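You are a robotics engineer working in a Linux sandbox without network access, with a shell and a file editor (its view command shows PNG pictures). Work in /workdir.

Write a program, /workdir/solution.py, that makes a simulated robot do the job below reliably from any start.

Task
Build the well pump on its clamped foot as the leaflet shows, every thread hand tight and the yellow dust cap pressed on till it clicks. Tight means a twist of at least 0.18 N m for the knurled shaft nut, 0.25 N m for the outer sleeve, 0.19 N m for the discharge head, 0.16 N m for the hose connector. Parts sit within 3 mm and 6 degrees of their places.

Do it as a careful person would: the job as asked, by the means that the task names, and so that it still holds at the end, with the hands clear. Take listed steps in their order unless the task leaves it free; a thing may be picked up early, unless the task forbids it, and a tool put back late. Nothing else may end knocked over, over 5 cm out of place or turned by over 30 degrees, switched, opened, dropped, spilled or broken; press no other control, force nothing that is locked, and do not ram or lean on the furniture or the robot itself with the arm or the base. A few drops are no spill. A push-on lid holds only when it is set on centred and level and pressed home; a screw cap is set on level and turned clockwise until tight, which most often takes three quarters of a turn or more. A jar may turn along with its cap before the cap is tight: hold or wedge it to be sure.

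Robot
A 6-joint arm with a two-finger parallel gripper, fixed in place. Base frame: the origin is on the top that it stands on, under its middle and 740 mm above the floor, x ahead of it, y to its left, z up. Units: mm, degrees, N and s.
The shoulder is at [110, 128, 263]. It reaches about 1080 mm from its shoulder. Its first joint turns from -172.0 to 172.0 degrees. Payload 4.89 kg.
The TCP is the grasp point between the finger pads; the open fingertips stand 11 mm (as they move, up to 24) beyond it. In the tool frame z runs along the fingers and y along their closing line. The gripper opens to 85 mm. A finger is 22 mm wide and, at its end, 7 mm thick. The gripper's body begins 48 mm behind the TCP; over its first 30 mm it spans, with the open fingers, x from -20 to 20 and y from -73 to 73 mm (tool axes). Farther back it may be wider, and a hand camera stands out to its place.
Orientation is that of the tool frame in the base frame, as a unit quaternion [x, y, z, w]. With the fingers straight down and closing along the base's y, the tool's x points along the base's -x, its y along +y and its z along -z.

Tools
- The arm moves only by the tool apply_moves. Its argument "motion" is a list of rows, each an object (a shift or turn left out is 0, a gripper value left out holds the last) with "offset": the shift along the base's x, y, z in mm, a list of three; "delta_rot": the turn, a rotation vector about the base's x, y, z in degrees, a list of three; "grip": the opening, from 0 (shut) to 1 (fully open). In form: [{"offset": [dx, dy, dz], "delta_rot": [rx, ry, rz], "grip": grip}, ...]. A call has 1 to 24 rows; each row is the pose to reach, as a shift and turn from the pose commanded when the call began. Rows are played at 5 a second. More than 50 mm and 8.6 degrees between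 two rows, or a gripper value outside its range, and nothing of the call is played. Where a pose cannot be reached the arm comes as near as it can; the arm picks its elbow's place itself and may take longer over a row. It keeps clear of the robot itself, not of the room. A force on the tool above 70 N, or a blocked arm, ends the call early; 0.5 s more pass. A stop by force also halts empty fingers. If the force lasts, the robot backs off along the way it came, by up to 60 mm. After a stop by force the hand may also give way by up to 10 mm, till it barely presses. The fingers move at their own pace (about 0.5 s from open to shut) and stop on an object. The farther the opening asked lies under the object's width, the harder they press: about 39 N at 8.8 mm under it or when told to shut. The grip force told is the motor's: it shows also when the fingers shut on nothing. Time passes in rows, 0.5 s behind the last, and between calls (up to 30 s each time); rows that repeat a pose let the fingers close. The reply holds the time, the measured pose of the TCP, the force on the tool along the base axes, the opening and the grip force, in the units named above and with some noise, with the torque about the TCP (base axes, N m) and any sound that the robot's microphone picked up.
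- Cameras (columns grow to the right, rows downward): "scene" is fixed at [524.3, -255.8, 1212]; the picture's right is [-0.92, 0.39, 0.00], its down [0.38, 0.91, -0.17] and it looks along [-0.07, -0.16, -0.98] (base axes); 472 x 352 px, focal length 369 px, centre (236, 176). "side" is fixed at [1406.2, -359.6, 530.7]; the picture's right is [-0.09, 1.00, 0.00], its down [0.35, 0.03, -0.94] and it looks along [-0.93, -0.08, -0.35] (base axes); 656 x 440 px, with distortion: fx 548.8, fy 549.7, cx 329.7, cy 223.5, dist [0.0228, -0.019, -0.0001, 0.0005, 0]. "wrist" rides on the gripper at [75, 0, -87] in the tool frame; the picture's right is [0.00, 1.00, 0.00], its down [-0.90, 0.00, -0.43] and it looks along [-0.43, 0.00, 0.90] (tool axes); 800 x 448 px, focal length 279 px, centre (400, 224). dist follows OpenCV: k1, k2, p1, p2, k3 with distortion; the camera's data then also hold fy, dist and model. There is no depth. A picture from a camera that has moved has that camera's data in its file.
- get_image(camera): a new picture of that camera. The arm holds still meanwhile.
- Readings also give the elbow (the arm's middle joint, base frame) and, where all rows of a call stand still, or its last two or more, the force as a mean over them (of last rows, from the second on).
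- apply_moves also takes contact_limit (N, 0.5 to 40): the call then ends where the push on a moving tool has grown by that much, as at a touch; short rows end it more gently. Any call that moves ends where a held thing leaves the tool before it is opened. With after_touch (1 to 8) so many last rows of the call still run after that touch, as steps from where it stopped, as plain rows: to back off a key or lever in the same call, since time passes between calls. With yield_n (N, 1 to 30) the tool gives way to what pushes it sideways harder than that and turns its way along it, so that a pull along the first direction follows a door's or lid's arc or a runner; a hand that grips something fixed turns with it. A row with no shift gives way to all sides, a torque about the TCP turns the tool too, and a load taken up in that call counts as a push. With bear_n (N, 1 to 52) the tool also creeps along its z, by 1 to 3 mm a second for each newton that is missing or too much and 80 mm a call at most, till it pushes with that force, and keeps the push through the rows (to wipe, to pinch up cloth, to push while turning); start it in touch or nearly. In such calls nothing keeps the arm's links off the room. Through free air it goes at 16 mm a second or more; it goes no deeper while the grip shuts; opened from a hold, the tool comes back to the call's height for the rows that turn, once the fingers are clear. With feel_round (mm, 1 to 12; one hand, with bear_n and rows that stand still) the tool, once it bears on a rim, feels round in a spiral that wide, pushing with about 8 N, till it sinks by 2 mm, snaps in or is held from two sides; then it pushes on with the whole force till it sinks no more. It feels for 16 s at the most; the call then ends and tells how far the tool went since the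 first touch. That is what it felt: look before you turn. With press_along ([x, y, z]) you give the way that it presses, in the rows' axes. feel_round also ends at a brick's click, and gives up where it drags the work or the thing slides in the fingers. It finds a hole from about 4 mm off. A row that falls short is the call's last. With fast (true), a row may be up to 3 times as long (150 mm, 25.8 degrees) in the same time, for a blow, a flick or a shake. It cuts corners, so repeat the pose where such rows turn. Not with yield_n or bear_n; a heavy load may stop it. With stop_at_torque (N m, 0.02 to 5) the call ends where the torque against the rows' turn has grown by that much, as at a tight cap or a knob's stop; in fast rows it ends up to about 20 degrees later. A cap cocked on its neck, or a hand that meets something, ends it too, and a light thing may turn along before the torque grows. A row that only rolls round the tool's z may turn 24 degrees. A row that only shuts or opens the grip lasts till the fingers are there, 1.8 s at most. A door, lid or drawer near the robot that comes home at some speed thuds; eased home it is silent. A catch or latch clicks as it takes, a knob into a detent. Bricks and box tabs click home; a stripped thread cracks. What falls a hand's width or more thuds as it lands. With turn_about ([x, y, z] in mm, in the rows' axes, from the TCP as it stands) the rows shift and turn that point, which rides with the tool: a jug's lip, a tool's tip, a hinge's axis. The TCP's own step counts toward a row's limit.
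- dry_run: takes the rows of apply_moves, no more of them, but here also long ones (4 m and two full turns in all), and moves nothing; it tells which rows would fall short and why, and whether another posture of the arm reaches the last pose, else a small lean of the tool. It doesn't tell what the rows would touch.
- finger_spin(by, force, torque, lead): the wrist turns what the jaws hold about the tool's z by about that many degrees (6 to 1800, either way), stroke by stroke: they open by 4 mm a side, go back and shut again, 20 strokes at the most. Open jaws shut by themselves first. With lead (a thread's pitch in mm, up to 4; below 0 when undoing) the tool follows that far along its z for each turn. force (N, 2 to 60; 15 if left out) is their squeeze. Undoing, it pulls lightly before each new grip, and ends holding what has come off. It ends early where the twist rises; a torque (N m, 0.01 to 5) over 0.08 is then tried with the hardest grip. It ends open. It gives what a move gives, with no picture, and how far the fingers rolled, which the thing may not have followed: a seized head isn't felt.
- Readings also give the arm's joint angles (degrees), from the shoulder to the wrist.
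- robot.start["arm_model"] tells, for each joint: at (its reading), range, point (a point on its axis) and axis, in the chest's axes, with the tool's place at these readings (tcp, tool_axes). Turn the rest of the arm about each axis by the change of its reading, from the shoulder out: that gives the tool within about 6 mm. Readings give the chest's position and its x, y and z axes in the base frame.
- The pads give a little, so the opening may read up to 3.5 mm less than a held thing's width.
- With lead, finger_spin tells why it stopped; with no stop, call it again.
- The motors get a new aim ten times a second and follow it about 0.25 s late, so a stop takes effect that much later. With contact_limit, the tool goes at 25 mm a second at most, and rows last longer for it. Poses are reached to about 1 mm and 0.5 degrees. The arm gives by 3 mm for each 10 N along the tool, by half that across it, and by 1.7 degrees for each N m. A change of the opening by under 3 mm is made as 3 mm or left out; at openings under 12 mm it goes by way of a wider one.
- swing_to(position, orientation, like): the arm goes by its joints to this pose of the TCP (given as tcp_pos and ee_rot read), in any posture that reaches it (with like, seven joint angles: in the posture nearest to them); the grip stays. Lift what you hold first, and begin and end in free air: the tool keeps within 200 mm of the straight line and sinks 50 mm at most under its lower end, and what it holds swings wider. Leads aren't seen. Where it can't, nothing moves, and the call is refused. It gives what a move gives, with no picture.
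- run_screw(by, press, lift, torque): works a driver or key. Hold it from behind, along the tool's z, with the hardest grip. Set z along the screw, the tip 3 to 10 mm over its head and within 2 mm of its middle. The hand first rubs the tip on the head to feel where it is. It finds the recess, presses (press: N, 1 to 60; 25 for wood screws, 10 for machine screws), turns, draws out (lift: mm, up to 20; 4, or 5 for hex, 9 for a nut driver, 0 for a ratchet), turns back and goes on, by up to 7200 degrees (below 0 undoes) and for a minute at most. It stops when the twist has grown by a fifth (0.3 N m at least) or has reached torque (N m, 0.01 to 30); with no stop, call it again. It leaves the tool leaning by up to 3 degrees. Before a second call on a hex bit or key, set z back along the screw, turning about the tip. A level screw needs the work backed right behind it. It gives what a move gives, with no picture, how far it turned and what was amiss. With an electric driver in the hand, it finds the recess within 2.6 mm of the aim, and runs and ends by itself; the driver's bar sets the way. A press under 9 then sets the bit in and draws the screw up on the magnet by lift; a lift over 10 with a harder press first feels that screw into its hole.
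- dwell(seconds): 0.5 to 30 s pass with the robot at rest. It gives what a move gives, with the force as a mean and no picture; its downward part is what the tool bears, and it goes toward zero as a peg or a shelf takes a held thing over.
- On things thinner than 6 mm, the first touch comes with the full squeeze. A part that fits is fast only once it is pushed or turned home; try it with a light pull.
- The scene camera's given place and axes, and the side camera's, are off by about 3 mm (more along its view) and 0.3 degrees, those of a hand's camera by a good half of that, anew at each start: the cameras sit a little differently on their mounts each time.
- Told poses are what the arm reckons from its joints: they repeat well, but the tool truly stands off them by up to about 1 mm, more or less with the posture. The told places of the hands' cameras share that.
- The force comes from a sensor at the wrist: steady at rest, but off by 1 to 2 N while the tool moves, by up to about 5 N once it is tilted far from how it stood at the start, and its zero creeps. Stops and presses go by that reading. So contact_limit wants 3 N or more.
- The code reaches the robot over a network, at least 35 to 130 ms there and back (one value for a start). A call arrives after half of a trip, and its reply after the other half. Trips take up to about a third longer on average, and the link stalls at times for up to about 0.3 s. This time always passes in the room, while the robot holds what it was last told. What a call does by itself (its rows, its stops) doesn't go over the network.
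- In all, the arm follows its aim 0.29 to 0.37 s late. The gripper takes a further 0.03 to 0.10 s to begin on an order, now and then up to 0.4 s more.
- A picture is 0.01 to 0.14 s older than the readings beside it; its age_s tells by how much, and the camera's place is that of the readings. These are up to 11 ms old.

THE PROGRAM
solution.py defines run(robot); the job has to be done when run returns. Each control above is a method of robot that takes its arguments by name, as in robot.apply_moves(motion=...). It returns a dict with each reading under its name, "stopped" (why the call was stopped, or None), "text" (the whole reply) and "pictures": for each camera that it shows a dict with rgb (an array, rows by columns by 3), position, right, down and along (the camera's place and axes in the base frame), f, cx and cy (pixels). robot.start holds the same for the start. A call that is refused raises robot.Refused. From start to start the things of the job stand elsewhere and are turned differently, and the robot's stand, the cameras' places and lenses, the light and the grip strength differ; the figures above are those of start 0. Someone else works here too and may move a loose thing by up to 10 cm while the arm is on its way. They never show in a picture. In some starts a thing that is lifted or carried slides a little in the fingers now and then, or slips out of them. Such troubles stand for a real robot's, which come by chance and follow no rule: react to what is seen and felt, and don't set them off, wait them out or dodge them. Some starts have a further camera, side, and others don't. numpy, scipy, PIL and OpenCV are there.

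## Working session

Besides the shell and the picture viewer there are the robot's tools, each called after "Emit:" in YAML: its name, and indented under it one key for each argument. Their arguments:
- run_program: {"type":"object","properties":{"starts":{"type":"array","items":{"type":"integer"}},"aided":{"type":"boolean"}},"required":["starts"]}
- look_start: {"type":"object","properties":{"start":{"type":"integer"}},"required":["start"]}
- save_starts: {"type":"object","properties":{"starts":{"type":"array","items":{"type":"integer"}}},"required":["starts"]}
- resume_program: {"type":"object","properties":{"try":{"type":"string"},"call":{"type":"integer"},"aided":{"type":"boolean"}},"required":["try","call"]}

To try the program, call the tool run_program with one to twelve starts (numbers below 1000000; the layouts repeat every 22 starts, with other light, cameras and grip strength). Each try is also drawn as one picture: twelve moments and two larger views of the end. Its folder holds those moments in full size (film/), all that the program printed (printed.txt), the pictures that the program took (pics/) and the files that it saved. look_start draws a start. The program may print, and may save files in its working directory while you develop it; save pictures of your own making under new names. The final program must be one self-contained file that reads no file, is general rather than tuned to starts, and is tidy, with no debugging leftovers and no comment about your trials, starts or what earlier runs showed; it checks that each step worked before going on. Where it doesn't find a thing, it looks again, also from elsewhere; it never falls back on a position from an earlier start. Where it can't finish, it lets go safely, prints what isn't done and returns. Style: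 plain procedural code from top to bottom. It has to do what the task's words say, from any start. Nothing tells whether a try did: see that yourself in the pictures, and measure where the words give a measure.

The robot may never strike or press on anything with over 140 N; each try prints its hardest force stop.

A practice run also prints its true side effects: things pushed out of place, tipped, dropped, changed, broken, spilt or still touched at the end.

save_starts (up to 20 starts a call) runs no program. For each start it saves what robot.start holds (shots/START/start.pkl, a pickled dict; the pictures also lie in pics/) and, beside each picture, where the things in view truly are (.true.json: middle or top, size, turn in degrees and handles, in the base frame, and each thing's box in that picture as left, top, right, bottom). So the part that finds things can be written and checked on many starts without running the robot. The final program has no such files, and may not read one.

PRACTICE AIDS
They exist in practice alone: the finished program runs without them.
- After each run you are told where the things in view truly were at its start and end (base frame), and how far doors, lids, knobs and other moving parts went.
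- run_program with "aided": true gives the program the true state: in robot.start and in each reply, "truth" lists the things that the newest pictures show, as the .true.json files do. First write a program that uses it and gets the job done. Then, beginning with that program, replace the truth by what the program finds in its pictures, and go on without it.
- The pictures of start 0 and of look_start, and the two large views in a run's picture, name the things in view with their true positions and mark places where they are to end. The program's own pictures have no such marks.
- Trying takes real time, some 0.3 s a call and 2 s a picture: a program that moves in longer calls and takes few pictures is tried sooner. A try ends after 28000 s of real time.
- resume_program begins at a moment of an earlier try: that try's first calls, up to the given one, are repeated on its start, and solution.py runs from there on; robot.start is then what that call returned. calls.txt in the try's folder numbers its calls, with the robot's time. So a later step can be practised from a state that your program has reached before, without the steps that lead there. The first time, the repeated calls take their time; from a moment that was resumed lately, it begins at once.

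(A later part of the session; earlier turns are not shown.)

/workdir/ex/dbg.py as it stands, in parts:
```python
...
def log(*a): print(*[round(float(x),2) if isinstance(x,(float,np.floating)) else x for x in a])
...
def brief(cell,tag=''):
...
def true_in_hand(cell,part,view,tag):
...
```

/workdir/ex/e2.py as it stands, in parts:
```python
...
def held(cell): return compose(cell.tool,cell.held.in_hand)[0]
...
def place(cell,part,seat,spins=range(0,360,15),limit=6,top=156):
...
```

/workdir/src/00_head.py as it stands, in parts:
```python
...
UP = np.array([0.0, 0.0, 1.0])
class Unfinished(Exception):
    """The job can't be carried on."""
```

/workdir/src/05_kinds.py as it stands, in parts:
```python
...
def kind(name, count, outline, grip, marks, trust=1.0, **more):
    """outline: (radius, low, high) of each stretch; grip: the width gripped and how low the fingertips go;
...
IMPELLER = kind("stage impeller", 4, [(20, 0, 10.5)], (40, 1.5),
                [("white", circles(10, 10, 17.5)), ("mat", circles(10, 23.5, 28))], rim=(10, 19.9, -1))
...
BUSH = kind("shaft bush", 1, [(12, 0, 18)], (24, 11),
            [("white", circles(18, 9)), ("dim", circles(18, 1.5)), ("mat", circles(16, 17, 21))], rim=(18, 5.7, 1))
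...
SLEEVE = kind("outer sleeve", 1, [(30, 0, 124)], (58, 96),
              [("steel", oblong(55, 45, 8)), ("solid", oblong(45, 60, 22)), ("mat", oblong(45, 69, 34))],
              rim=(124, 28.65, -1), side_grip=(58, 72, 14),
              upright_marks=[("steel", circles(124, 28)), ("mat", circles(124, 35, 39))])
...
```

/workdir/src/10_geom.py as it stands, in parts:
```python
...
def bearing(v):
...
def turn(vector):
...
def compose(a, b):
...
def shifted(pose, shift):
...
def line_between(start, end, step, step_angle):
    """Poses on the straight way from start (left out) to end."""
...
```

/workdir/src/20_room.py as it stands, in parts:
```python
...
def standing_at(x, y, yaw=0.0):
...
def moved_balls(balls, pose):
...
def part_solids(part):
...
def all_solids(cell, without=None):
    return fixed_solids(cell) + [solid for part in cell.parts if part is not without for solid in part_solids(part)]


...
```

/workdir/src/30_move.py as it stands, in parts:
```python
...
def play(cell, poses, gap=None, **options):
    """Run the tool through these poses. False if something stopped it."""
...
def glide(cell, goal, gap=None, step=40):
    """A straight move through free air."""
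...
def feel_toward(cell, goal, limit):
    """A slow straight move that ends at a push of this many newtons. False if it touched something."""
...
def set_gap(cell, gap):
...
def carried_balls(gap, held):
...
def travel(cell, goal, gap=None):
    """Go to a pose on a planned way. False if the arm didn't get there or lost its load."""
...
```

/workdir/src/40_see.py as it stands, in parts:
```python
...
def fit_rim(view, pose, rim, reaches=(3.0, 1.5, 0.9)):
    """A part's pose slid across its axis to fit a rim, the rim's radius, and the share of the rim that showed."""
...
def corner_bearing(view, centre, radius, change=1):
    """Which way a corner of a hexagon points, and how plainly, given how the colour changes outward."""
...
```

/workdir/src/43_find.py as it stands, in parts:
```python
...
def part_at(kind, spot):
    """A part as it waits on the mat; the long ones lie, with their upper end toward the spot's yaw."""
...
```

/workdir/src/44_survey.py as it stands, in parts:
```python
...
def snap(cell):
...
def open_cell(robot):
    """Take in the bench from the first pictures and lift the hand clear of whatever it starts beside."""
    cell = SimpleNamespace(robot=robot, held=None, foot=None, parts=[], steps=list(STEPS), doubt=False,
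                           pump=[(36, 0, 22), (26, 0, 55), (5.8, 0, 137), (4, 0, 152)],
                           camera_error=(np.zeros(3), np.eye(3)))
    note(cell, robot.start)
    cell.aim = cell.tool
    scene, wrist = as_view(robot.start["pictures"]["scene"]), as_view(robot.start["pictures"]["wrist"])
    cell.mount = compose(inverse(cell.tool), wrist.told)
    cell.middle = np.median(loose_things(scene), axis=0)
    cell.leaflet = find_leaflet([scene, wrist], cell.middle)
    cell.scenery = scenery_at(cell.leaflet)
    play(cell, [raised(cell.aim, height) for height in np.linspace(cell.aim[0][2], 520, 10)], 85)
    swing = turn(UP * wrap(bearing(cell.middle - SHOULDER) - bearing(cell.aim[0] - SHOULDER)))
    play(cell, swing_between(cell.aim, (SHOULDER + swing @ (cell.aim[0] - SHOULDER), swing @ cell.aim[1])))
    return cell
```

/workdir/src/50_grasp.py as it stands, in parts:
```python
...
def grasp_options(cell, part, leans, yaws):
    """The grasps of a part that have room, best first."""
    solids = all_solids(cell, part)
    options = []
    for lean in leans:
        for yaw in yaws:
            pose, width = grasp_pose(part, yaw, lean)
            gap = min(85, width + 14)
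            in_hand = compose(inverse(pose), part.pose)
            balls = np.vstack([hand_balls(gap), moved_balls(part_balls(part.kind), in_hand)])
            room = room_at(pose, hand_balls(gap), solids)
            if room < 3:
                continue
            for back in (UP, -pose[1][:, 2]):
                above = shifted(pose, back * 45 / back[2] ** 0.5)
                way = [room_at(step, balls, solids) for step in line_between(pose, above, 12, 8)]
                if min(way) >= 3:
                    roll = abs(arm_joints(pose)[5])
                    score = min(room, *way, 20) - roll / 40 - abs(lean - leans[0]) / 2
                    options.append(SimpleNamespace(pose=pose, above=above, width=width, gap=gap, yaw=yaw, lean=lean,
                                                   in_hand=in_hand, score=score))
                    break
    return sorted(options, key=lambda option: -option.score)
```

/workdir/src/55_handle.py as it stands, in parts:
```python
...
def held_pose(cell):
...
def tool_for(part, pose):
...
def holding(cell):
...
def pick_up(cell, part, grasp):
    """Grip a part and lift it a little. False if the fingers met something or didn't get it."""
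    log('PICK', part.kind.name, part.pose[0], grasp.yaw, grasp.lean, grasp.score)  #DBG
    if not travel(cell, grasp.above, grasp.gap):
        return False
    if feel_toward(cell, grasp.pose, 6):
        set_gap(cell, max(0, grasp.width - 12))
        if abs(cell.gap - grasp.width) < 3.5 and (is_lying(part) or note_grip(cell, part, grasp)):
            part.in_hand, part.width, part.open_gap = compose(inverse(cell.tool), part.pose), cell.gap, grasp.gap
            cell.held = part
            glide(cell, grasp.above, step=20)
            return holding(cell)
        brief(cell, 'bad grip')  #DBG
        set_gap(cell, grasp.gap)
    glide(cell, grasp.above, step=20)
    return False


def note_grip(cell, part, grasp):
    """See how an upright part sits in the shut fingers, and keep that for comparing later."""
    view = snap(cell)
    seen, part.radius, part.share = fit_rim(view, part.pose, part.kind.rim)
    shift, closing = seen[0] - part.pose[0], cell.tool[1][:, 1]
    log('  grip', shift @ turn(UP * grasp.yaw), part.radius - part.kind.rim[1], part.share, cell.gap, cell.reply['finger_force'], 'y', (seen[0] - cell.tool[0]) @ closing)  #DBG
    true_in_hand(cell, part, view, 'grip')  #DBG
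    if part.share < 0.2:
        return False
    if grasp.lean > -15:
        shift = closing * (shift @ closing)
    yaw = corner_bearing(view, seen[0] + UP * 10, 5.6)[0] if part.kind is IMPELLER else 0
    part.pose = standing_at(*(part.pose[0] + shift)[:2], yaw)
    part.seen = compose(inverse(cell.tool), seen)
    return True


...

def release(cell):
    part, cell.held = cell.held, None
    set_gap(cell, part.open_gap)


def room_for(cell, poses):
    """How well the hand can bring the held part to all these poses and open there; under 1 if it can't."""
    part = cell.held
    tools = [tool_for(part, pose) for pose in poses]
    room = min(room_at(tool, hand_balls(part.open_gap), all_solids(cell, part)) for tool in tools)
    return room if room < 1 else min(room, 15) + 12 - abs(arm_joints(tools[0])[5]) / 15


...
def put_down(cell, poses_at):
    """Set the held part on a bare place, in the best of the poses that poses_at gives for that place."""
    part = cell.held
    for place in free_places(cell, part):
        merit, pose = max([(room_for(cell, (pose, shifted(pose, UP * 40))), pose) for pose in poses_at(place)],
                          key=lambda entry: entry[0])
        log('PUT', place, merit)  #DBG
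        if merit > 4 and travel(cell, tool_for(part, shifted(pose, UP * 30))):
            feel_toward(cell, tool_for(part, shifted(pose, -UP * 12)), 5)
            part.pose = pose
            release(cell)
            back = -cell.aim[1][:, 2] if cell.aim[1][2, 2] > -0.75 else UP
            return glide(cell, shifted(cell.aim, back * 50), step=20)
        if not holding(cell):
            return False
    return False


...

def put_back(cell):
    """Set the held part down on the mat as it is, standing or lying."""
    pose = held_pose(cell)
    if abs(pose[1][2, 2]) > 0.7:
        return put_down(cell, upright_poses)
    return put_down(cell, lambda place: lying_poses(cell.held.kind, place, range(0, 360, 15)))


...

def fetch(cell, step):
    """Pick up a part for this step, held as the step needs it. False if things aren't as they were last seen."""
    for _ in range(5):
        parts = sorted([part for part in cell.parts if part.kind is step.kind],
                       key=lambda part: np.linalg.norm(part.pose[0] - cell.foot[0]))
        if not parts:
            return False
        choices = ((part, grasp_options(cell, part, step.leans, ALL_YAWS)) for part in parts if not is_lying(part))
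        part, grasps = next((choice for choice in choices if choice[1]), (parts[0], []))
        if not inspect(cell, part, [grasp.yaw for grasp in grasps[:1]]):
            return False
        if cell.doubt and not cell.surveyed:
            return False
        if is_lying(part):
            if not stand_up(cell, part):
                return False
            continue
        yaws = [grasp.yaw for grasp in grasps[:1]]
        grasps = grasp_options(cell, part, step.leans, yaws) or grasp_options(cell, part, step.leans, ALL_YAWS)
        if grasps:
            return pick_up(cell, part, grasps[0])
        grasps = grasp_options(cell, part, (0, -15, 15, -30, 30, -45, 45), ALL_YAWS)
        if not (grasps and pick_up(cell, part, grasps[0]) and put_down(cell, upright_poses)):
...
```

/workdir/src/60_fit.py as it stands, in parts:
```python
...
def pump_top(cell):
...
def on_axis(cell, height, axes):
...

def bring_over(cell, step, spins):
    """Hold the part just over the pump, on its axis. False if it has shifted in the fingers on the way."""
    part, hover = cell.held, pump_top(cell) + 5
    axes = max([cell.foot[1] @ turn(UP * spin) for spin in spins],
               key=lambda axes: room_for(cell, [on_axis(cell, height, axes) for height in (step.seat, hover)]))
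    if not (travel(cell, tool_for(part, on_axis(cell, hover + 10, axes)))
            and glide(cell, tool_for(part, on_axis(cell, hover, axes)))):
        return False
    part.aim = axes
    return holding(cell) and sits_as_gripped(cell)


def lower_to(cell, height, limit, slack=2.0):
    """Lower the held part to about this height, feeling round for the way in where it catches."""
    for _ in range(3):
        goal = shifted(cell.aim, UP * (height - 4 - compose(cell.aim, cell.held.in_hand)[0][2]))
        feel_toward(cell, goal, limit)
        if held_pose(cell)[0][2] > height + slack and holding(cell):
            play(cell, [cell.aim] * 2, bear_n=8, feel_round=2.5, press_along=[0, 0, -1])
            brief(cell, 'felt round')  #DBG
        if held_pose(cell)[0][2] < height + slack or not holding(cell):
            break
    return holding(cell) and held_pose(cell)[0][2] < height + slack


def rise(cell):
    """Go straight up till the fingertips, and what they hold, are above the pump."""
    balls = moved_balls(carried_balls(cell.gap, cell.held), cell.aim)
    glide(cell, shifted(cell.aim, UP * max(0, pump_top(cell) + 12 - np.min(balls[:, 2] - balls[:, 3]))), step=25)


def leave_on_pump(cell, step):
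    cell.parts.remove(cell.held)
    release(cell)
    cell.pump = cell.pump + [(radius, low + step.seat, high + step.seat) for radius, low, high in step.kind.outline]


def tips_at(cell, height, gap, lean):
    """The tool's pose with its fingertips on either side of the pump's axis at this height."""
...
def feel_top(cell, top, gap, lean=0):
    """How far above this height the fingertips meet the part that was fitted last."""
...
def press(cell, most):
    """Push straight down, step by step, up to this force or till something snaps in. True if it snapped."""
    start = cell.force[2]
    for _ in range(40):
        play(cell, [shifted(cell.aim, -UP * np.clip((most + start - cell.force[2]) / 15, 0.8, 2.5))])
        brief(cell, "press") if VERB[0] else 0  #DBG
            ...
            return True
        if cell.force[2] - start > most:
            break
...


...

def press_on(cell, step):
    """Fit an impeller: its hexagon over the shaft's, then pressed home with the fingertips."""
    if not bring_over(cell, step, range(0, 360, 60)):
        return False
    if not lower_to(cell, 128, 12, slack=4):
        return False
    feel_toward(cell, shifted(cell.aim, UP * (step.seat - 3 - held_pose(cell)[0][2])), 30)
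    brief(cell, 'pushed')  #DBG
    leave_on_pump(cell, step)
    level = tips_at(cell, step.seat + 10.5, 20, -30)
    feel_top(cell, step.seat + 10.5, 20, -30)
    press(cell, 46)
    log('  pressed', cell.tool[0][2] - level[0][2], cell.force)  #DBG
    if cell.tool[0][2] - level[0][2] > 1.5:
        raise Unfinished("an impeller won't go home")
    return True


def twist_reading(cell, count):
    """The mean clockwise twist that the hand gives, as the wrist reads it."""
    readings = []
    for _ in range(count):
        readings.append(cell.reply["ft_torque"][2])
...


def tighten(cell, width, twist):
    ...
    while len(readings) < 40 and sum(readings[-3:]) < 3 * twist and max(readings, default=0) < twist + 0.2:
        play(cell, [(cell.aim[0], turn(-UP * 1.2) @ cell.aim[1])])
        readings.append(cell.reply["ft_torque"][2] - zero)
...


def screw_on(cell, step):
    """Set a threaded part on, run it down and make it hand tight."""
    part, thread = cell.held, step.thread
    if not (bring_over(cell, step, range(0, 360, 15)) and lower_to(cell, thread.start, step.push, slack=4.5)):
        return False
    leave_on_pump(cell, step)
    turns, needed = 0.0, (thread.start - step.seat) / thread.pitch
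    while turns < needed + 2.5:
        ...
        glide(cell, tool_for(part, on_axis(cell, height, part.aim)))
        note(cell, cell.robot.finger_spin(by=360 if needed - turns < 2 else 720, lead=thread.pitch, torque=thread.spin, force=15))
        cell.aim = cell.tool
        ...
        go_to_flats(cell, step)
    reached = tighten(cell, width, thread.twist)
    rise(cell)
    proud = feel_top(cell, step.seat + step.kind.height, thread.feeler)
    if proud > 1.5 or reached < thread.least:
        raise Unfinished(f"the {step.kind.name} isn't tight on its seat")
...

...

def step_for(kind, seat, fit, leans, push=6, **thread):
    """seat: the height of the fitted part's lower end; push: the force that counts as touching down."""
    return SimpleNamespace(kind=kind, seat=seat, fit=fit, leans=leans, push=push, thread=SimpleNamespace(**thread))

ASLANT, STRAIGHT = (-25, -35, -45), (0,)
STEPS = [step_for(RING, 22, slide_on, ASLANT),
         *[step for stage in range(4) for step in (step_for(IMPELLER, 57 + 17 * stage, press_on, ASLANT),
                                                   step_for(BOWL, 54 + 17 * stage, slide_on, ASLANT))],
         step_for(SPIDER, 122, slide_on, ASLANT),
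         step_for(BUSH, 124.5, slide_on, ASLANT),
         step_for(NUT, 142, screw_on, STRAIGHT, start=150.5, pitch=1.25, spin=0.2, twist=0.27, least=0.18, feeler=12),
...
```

```bash
cd /workdir && for s in 0 2 18; do echo "-- $s"; ./pr 029_start$s | grep -E "PICK|PUT|felt|twist|top |RETRY|no route|calib|spin" | awk '{k=$1$2$3; if(k==p){c++} else c=0; p=k; if(c<2)print}' | cut -c1-135 | head -62; done
```

```text
-- 0
calib [ 289.22 -431.9     0.2    -1.17    2.22    0.05    0.01    0.07] res [-0.04  0.08  0.05 -0.08  0.13  0.09 -0.06 -0.2  -0.19  0.0
PICK strainer ring [ 629.99 -478.79    0.  ] 310 -25 19.99
PICK stage impeller [ 459.59 -353.94    0.  ] 300 -25 19.93
  top 0.28
PICK diffuser bowl [ 355.89 -370.6     0.  ] 20 -25 16.43
   felt round t 186.8 part [ 0.4  0.8 54. ] F [1.5, 4.0, 3.1] g 50.7 38.5  
PICK stage impeller [ 420.64 -269.19    0.  ] 310 -25 19.93
  top 0.18
PICK diffuser bowl [ 413.46 -485.65    0.  ] 290 -25 19.94
PICK stage impeller [ 523.88 -499.43    0.  ] 300 -25 19.97
  top 0.18
PICK diffuser bowl [ 406.32 -654.36    0.  ] 290 -25 19.95
PICK stage impeller [ 568.99 -586.82    0.  ] 300 -25 19.98
  top 4.38
PICK diffuser bowl [ 528.29 -839.39    0.  ] 60 -25 16.85
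   felt round t 407.7 part [ -0.1   1.8 104.6] F [0.2, -0.1, 1.6] g 50.7 39.3 SANK ['went: [-0.1, 1.7, -19.6]']
PICK bearing spider [ 643.04 -810.64    0.  ] 160 -25 16.59
PICK shaft bush [ 718.08 -732.64    0.  ] 180 -25 16.98
   felt round t 478.4 part [  1.1   0.5 128.6] F [1.9, 0.8, 0.6] g 24.1 38.7 SANK ['went: [0.0, -0.3, -3.2]']
   felt round t 486.0 part [  1.9   0.7 127.4] F [-0.6, 0.7, 1.0] g 24.1 38.5 SANK ['went: [0.9, 0.8, -0.7]']
RETRY
PUT [ 524.15 -501.31    0.  ] 26.92
PICK shaft bush [ 522.6  -502.19    0.  ] 300 -25 19.97
   felt round t 529.4 part [ -0.9   1.2 129.1] F [1.3, -1.1, 0.1] g 24.1 38.8 SANK ['went: [-1.7, 1.4, -1.0]']
   felt round t 536.7 part [  0.5   0.7 128.2] F [-1.1, -0.8, 0.6] g 24.1 38.5 SANK ['went: [1.5, -0.3, -0.7]']
RETRY
PUT [ 524.15 -501.31    0.  ] 26.93
PICK shaft bush [ 524.2  -501.73    0.  ] 300 -25 19.97
   felt round t 587.3 part [  0.5   0.6 129.3] F [-0.9, -1.4, 0.6] g 24.1 38.4 SANK ['went: [0.6, 1.1, -1.0]']
   felt round t 593.8 part [ -0.2   0.  128.3] F [1.2, 0.3, 0.1] g 24.1 39.1 SANK ['went: [-1.0, -0.9, -0.6]']
RETRY
PUT [ 524.15 -501.31    0.  ] 26.93
PICK shaft bush [ 523.92 -501.61    0.  ] 300 -25 19.97
   felt round t 637.8 part [  0.4   0.7 129.2] F [-0.2, -1.1, 0.8] g 24.1 38.4 SANK ['went: [0.4, 1.2, -1.4]']
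   felt round t 645.2 part [ -0.4   1.1 128.4] F [0.5, -1.1, 0.3] g 24.1 38.9 SANK ['went: [-1.1, 0.7, -0.2]']
RETRY
PUT [ 524.15 -501.31    0.  ] 26.93
PICK shaft bush [ 523.89 -501.97    0.  ] 300 -25 19.97
   felt round t 689.5 part [ -0.1   1.  129.1] F [-0.1, -1.9, 0.9] g 24.1 38.8 SANK ['went: [-0.3, 1.5, -0.8]']
   felt round t 696.9 part [  0.3   0.7 127.9] F [-1.3, -1.1, 0.6] g 24.1 38.8 SANK ['went: [0.9, -0.4, -0.6]']
RETRY
PUT [ 524.15 -501.31    0.  ] 26.91
PICK shaft bush [ 524.03 -501.83    0.  ] 300 -25 19.97
   felt round t 752.5 part [  0.1   0.8 129. ] F [-7.1, -1.9, 5.4] g 24.1 38.4  ['went: [1.1, 0.7, -1.9]']
   felt round t 770.8 part [ -0.6   0.8 127. ] F [6.8, 3.5, 7.2] g 24.1 38.6  ['went: [-1.1, -0.8, -1.7]']
PICK knurled shaft nut [ 114.29 -305.51    0.  ] 220 0 6.04
   spin t 857.6 [290.4, -431.6, 175.1] F [-0.5, -0.6, 0.7] g 38.9 0.0  ['fingers rolled: 720.0']
   spin t 910.7 [290.2, -431.5, 171.1] F [-0.3, -0.9, 1.0] g 38.9 0.0  ['fingers rolled: 720.0']
   spin t 963.0 [290.0, -431.3, 168.0] F [-0.5, -1.2, 0.7] g 38.9 0.0  ['fingers rolled: 720.0']
   spin t 978.4 [289.7, -431.4, 168.5] F [-0.4, -1.1, 0.4] g 38.9 0.0 TWIST ['fingers rolled: 38.0']
  twist [0.21 0.29 0.29 0.3 ] 0.29 -0.01 26.0
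  top 0.8
PICK outer sleeve [ 137.08 -564.9    29.5 ] 280.56 0 19.53
PUT [ 524.15 -501.31    0.  ] 26.25
PICK outer sleeve [ 567.38 -544.85   29.5 ] 133.04 -52 4.03
RETRY
PICK outer sleeve [ 568.15 -544.21   29.5 ] 133.0 -52 3.83
RETRY
PICK outer sleeve [ 568.36 -544.48   29.5 ] 133.03 -52 3.49
RETRY
PICK outer sleeve [ 567.89 -544.34   29.5 ] 132.95 -52 3.91
RETRY
-- 2
calib [ 290.22 -290.06    1.39    0.29    1.67   -0.01    0.06    0.  ] res [ 0.02 -0.05 -0.07 -0.03 -0.06  0.12  0.12 -0.05]
PICK strainer ring [ 277.34 -485.23    0.  ] 260 -25 17.95
   felt round t 85.9 part [-0.5  2.3 25.7] F [-1.4, 0.5, 1.7] g 57.8 43.9 SANK ['went: [-0.4, 1.4, -0.2]']
   felt round t 92.0 part [-1.   1.3 25.8] F [0.5, 1.0, 1.5] g 57.8 43.6 SANK ['went: [-0.5, -0.9, -0.2]']
RETRY
PUT [ 491.17 -271.47    0.  ] 26.63
PICK strainer ring [ 491.79 -272.67    0.  ] 310 -25 19.95
PICK stage impeller [ 416.7  -207.35    0.  ] 310 -25 19.98
  top 4.98
PICK diffuser bowl [ 388.79 -374.34    0.  ] 300 -25 19.92
PICK stage impeller [ 575.63 -334.23    0.  ] 310 -25 19.91
  top 0.08
PICK diffuser bowl [ 485.51 -387.87    0.  ] 300 -25 19.92
PICK stage impeller [ 384.64 -576.47    0.  ] 290 -25 19.96
  top 0.08
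PICK diffuser bowl [229.24 -54.22   0.  ] 330 -25 19.53
PICK stage impeller [ 579.6  -582.72    0.  ] 300 -25 19.96
  top 2.88
PICK diffuser bowl [ 563.26 -477.41    0.  ] 310 -25 19.91
PICK bearing spider [ 663.24 -616.58    0.  ] 250 -25 18.82
   felt round t 463.5 part [ -1.4  -1.1 124.1] F [9.5, 5.7, 7.9] g 50.5 43.5  ['went: [-1.9, -1.2, -0.1]']
   felt round t 481.9 part [  0.1  -1.6 123.7] F [2.2, 6.4, 8.3] g 50.5 44.1  ['went: [1.2, -1.0, -0.2]']
PICK shaft bush [ 669.57 -407.64    0.  ] 320 -25 19.92
PICK knurled shaft nut [ 356.69 -262.95    0.  ] 220 15 -3.06
PUT [ 535.48 -311.92    0.  ] 26.77
PICK knurled shaft nut [ 536.56 -312.85    0.  ] 310 0 19.92
   spin t 616.9 [290.0, -289.6, 173.6] F [-0.2, -0.6, -0.3] g 38.9 0.0  ['fingers rolled: 720.0']
   spin t 668.9 [289.8, -289.6, 170.8] F [-0.7, -0.5, -1.0] g 38.3 0.2  ['fingers rolled: 720.0']
   spin t 722.2 [290.1, -289.7, 168.1] F [-1.0, -0.2, -0.3] g 38.9 0.0  ['fingers rolled: 720.0']
   spin t 761.5 [289.8, -290.0, 167.9] F [-0.4, -0.4, -0.8] g 38.9 0.1 TWIST ['fingers rolled: 225.0']
  twist [0.28 0.3  0.3 ] 0.29 -0.02 26.1
  top 0.8
PICK outer sleeve [ 292.91 -404.02   29.5 ] -173.99 0 17.81
PUT [ 535.48 -311.92    0.  ] 24.92
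PICK outer sleeve [ 527.89 -250.65   29.5 ] -79.1 -45 19.55
PUT [ 535.48 -311.92    0.  ] 24.97
PICK outer sleeve [ 536.12 -312.71    0.  ] 310 0 19.92
   spin t 913.1 [290.1, -290.3, 162.6] F [-0.8, -0.9, -0.5] g 71.9 0.2  ['fingers rolled: 720.0']
   spin t 965.5 [290.0, -290.3, 160.8] F [-1.5, 0.0, -0.4] g 71.9 0.0  ['fingers rolled: 720.0']
   spin t 978.6 [289.9, -290.4, 160.0] F [-0.3, -0.4, -0.4] g 72.3 0.1 TWIST ['fingers rolled: 0.0']
  twist [0.91] 0.91 0.0 58.1
  top -0.59
PICK discharge head [ 101.07 -259.41    0.  ] 290 -15 3.61
PUT [ 535.48 -311.92    0.  ] 26.62
PICK discharge head [ 535.82 -313.48    0.  ] 310 0 19.92
   spin t 1102.6 [290.2, -290.3, 200.4] F [-0.9, -0.4, 0.3] g 64.0 0.0  ['fingers rolled: 720.0']
   spin t 1140.8 [289.9, -289.7, 198.8] F [-0.6, -0.4, -0.3] g 64.0 0.0 TWIST ['fingers rolled: 340.0']
  twist [0.28 0.33 0.33] 0.31 0.01 42.9
  top -0.2
PICK valve poppet [ 270.23 -151.74    0.  ] 300 -15 12.37
PUT [ 535.48 -311.92    0.  ] 26.87
PICK valve poppet [ 535.42 -312.98    0.  ] 310 0 19.92
PICK hose connector [ 382.22 -147.77   16.  ] 43.82 -45 18.73
PUT [ 535.48 -311.92    0.  ] 24.97
PICK hose connector [ 535.75 -311.97    0.  ] 310 0 19.92
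   spin t 1316.7 [289.9, -290.3, 232.8] F [-0.5, 0.0, -0.1] g 31.7 0.1  ['fingers rolled: 720.0']
   spin t 1353.0 [289.9, -290.2, 232.2] F [-1.0, -0.6, 0.4] g 31.7 0.0 TWIST ['fingers rolled: 340.0']
  twist [0.25 0.26 0.29 0.29 0.29] 0.29 -0.0 32.0
  top 0.3
PICK dust cap [ 151.66 -322.92    0.  ] 240 0 19.44
   felt round t 1414.6 part [  0.    0.5 213.6] F [0.0, -1.2, 1.6] g 26.7 43.8 SANK ['went: [-0.2, 0.9, 0.2]']
  top 1.6
-- 18
calib [ 290.12 -430.6     1.44   -0.32    1.54    0.01    0.06   -0.08] res [-0.09 -0.21  0.11  0.02 -0.24 -0.12 -0.04  0.12  0.    0.1
PICK strainer ring [ 392.87 -540.24    0.  ] 290 -25 19.99
PICK stage impeller [ 375.97 -337.16    0.  ] 290 -25 19.89
  top -0.02
PICK diffuser bowl [ 447.88 -424.73    0.  ] 300 -25 19.98
PICK stage impeller [ 238.89 -584.87    0.  ] 270 -25 19.92
   felt round t 194.6 part [ -0.7   0.3 121.1] F [-0.1, -0.5, 0.3] g 40.0 35.9 SANK ['went: [0.1, -0.1, -13.1]']
  top 1.08
PICK diffuser bowl [ 472.74 -619.63    0.  ] 290 -25 19.93
PICK stage impeller [ 557.2  -492.21    0.  ] 300 -25 19.92
  top 1.48
PICK diffuser bowl [ 597.4  -564.71    0.  ] 300 -25 19.93
PICK stage impeller [ 624.49 -689.11    0.  ] 230 -25 18.45
   felt round t 354.6 part [ -0.5   0.2 131.6] F [-0.2, -1.6, -0.8] g 39.5 35.9 SANK ['went: [-0.7, 0.7, -0.8]']
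  top -0.12
PICK diffuser bowl [ 499.54 -811.31    0.  ] 40 -25 17.38
PICK bearing spider [ 222.67 -477.28    0.  ] 250 -25 8.53
PICK shaft bush [ 507.5 -692.3    0. ] 260 -25 19.32
   felt round t 460.9 part [ -0.8   0.7 130.1] F [0.2, -0.2, 0.0] g 24.1 35.9 SANK ['went: [-1.4, 1.3, -1.3]']
   felt round t 466.6 part [  0.2   0.1 130. ] F [0.6, 0.7, 0.1] g 24.1 35.8 SANK ['went: [1.0, -1.3, -0.2]']
RETRY
PUT [ 461.38 -587.64    0.  ] 26.8
PICK shaft bush [ 461.79 -588.04    0.  ] 290 -25 19.93
   felt round t 512.5 part [  0.5   0.6 130.2] F [-1.1, -0.6, -0.1] g 24.1 35.5 SANK ['went: [1.0, 1.1, -1.1]']
   felt round t 519.0 part [ -0.4   0.3 130.1] F [0.7, 0.3, 0.7] g 24.1 35.6 SANK ['went: [-1.4, -0.3, -0.1]']
RETRY
PUT [ 461.38 -587.64    0.  ] 26.82
PICK shaft bush [ 461.47 -587.71    0.  ] 290 -25 19.93
   felt round t 564.1 part [ -0.5   0.7 129.9] F [0.6, -0.1, -0.2] g 24.1 35.5 SANK ['went: [-1.8, 1.0, -1.0]']
   felt round t 570.8 part [  0.9   0.3 129.6] F [-1.5, -0.8, 0.2] g 24.1 35.8 SANK ['went: [1.6, -0.3, -0.2]']
RETRY
PUT [ 461.38 -587.64    0.  ] 26.82
PICK shaft bush [ 461.16 -587.97    0.  ] 290 -25 19.93
   felt round t 616.6 part [  0.8   0.7 129.8] F [-0.9, -1.4, 0.4] g 24.1 35.7 SANK ['went: [0.6, 0.8, -1.1]']
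   felt round t 622.9 part [ -0.2   0.4 129.7] F [1.3, 0.4, -0.1] g 24.1 35.7 SANK ['went: [-1.5, -0.3, -0.1]']
RETRY
PUT [ 461.38 -587.64    0.  ] 26.81
PICK shaft bush [ 461.14 -587.69    0.  ] 290 -25 19.93
   felt round t 668.5 part [  0.7   0.6 130.3] F [-1.0, -1.2, 1.0] g 24.1 35.2 SANK ['went: [0.5, 1.1, -1.2]']
   felt round t 674.7 part [ -0.2   0.2 129.7] F [1.5, 0.2, 0.8] g 24.1 36.0 SANK ['went: [-1.5, -0.5, -0.2]']
RETRY
PUT [ 461.38 -587.64    0.  ] 26.83
PICK shaft bush [ 460.78 -587.93    0.  ] 290 -25 19.93
   felt round t 720.8 part [  0.3   0.3 129.7] F [-1.7, -2.2, 0.4] g 24.1 35.8 SANK ['went: [0.7, 0.9, -1.4]']
   felt round t 727.2 part [ -0.3   0.1 129.7] F [0.9, 0.0, 1.1] g 24.1 36.0 SANK ['went: [-1.3, -0.8, -0.2]']
RETRY
PUT [ 461.38 -587.64    0.  ] 26.82
PICK shaft bush [ 461.07 -587.61    0.  ] 290 -25 19.93
   felt round t 776.1 part [ -0.7   0.9 129.8] F [1.0, 0.5, -0.4] g 24.1 36.4 SANK ['went: [-1.6, 1.0, -1.5]']
   felt round t 783.5 part [  0.4   0.8 129.4] F [-1.6, -0.9, 0.4] g 24.1 35.9 SANK ['went: [1.6, -0.1, -0.1]']
RETRY
PUT [ 461.38 -587.64    0.  ] 26.82
PICK shaft bush [ 461.91 -588.48    0.  ] 290 -25 19.93
   felt round t 829.1 part [  0.1   0.7 129.9] F [-0.6, -1.0, 0.5] g 24.1 35.5 SANK ['went: [0.1, 1.3, -1.4]']
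   felt round t 835.3 part [ -0.3   0.2 129.6] F [1.4, -0.4, 0.7] g 24.1 35.6 SANK ['went: [-1.2, -0.5, -0.1]']
RETRY
PUT [ 461.38 -587.64    0.  ] 26.81
```

```bash
cd /workdir && python3 - <<'E'
def sub(f,a,b):
    s=open(f).read(); assert a in s,(f,a); open(f,'w').write(s.replace(a,b,1))
def cut(f,a,b,new=''):
    s=open(f).read(); i=s.index(a); j=s.index(b,i); open(f,'w').write(s[:i]+new+s[j:])
H='src/55_handle.py'; F='src/60_fit.py'
cut(H,'def note_grip','def release','''def note_grip(cell, part, grasp):
    """See how an upright part sits in the shut fingers. False if it doesn't show there."""
    view = snap(cell)
    seen, radius, share = fit_rim(view, part.pose, part.kind.rim)
    shift, closing = seen[0] - part.pose[0], cell.tool[1][:, 1]
    log('  grip', shift @ turn(UP * grasp.yaw), radius - part.kind.rim[1], share, cell.gap, cell.reply['finger_force'], 'y', (seen[0] - cell.tool[0]) @ closing)  #DBG
    true_in_hand(cell, part, view, 'grip')  #DBG
    if grasp.lean > -15:
        shift = closing * (shift @ closing)
    yaw = corner_bearing(view, seen[0] + UP * 10, 5.6)[0] if part.kind is IMPELLER else 0
    part.pose = standing_at(*(part.pose[0] + shift)[:2], yaw)
    return share > 0.2


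''')
sub(H,'''        set_gap(cell, grasp.gap)
    glide(''','''        set_gap(cell, grasp.gap)
    cell.missed.append(grasp.pose)
    glide(''')
sub(H,'''    if not travel(cell, grasp.above, grasp.gap):
        return False''','''    if not travel(cell, grasp.above, grasp.gap):
        cell.missed.append(grasp.pose)
        return False''')
sub(H,'''        merit, pose = max([(room_for(cell, (pose, shifted(pose, UP * 40))), pose) for pose in poses_at(place)],
                          key=lambda entry: entry[0])''','''        merit, pose = max([(room_for(cell, (pose, shifted(pose, UP * 40))), pose) for pose in poses_at(place)],
                          key=lambda entry: entry[0], default=(0, None))''')
cut(H,'def put_back','def fetch','''def raising_grasps(cell, part):
    """Grasps of a lying part from its upper end, with which the hand can stand it up."""
    leans = (-45, -37, -30) if part.kind is SLEEVE else (-45, -50, -40)
    return grasp_options(cell, part, leans, (bearing(part.pose[1][:, 2]),))


def lying_poses(cell, place):
    """The ways to lay the held part at this place so that it can be stood up from there."""
    trials = [part_at(cell.held.kind, (place[0], place[1], yaw)) for yaw in range(0, 360, 15)]
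    return [trial.pose for trial in trials if any(grasp.score > 14 for grasp in raising_grasps(cell, trial))]


def put_back(cell):
    """Set the held part down on the mat as it is, standing or lying."""
    if abs(held_pose(cell)[1][2, 2]) > 0.7:
        return put_down(cell, upright_poses)
    return put_down(cell, lambda place: lying_poses(cell, place))


def stand_up(cell, part):
    """Stand a lying part on its lower end, or first lay it where the hand can get at its upper end."""
    grasps = raising_grasps(cell, part)
    if grasps:
        return pick_up(cell, part, grasps[0]) and put_down(cell, upright_poses)
    top = bearing(part.pose[1][:, 2])
    grasps = grasp_options(cell, part, (0, -15, 15, -30, 30), (top, top + 180))
    return bool(grasps) and pick_up(cell, part, grasps[0]) and put_back(cell)


''')
sub('src/20_room.py','''for part in cell.parts if part is not without for solid in part_solids(part)]''','''for part in cell.parts if part is not without and part is not cell.held
                                 for solid in part_solids(part)]''')
sub('src/50_grasp.py','''            if room < 3:
                continue''','''            if room < 3 or any(len(line_between(pose, missed, 8, 5)) == 1 for missed in cell.missed[-3:]):
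                continue''')
sub('src/44_survey.py','doubt=False,','doubt=False, missed=[],')
cut(F,'def bring_over','def leave_on_pump','''def bring_over(cell, step, spins):
    """Hold the part over the pump, on its axis. False if it didn't get there."""
    part, hover = cell.held, pump_top(cell) + 16
    part.aim = max([cell.foot[1] @ turn(UP * spin) for spin in spins],
                   key=lambda axes: room_for(cell, [on_axis(cell, height, axes) for height in (step.seat, hover)]))
    goal = tool_for(part, on_axis(cell, hover, part.aim))
    arrived = travel(cell, goal) and glide(cell, goal) and holding(cell)
    true_in_hand(cell, part, snap(cell), 'over')  #DBG
    return arrived


def lower_to(cell, height, limit, slack=2.0):
    """Lower the held part to about this height, feeling round for the way in where it catches."""
    for catch in range(4):
        before = held_pose(cell)[0][2]
        feel_toward(cell, shifted(cell.aim, UP * (height - 4 - compose(cell.aim, cell.held.in_hand)[0][2])), limit)
        if holding(cell) and held_pose(cell)[0][2] > height + slack:
            play(cell, [cell.aim] * 2, bear_n=8, feel_round=2.5, press_along=[0, 0, -1])
            brief(cell, 'felt round')  #DBG
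        if not holding(cell) or held_pose(cell)[0][2] < height + slack or before - held_pose(cell)[0][2] < 1:
            break
    return holding(cell) and held_pose(cell)[0][2] < height + slack


def rise(cell):
    """Go straight up till the fingertips, and what they hold, are above the pump."""
    for _ in range(3):
        balls = moved_balls(carried_balls(cell.gap, cell.held), cell.aim)
        if glide(cell, shifted(cell.aim, UP * max(0, pump_top(cell) + 18 - np.min(balls[:, 2] - balls[:, 3]))), step=25):
            return


''')
sub(F,'    cell.parts.remove(cell.held)\n    release(cell)\n    cell.pump','    cell.parts = [part for part in cell.parts if part is not cell.held]\n    release(cell)\n    cell.pump')
sub(F,"        cell.parts.remove(cell.held)\n","        cell.parts = [part for part in cell.parts if part is not cell.held]\n")
cut(F,'def press_on','def twist_reading','''def press_on(cell, step):
    """Fit a part that is tight on the shaft: pushed down as far as the grip holds, then pressed home with the fingertips."""
    if not (bring_over(cell, step, range(0, 360, 60 if step.kind is IMPELLER else 15))
            and lower_to(cell, step.entered, step.push, slack=4)):
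        return False
    feel_toward(cell, shifted(cell.aim, UP * (step.seat - 3 - held_pose(cell)[0][2])), 25)
    brief(cell, 'pushed')  #DBG
    leave_on_pump(cell, step)
    top = step.seat + step.kind.height
    level = tips_at(cell, top, step.feeler, -30)
    feel_top(cell, top, step.feeler, -30)
    for most in (35, 55):
        press(cell, most)
        log('  pressed', cell.tool[0][2] - level[0][2], cell.force)  #DBG
        if cell.tool[0][2] - level[0][2] < 0.6:
            break
    if cell.tool[0][2] - level[0][2] > 1.5:
        raise Unfinished(f"the {step.kind.name} won't go home")
    return True


''')
sub(F,'''    start = cell.force[2]
    for _ in range(40):
        play(cell, [shifted(cell.aim, -UP * np.clip((most + start - cell.force[2]) / 15, 0.8, 2.5))])''','''    for _ in range(40):
        play(cell, [shifted(cell.aim, -UP * np.clip((most - cell.force[2]) / 15, 0.8, 2.5))])''')
sub(F,'if cell.force[2] - start > most:','if cell.force[2] > most:')
sub(F,'turn(-UP * 1.2)','turn(-UP * (0.6 if len(readings) < 3 else 1.3))')
s=open(F).read()
s=s.replace('part, thread = cell.held, step.thread','part = cell.held').replace('thread.start','step.entered').replace('thread.pitch','step.pitch').replace('thread.spin','step.spin').replace('thread.twist','step.twist').replace('thread.least','step.least').replace('thread.feeler','step.feeler')
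s=s.replace('push=6, **thread):','push=6, **more):').replace('thread=SimpleNamespace(**thread))','**more)').replace(' start=',' entered=')
s=s.replace('step_for(IMPELLER, 57 + 17 * stage, press_on, ASLANT)','step_for(IMPELLER, 57 + 17 * stage, press_on, ASLANT, 12, entered=128, feeler=20)')
s=s.replace('step_for(BUSH, 124.5, slide_on, ASLANT)','step_for(BUSH, 124.5, press_on, ASLANT, 10, entered=129, feeler=13)')
open(F,'w').write(s)
E
./mk </dev/null; python3 -c "import solution"
```

```text
(no output)
```

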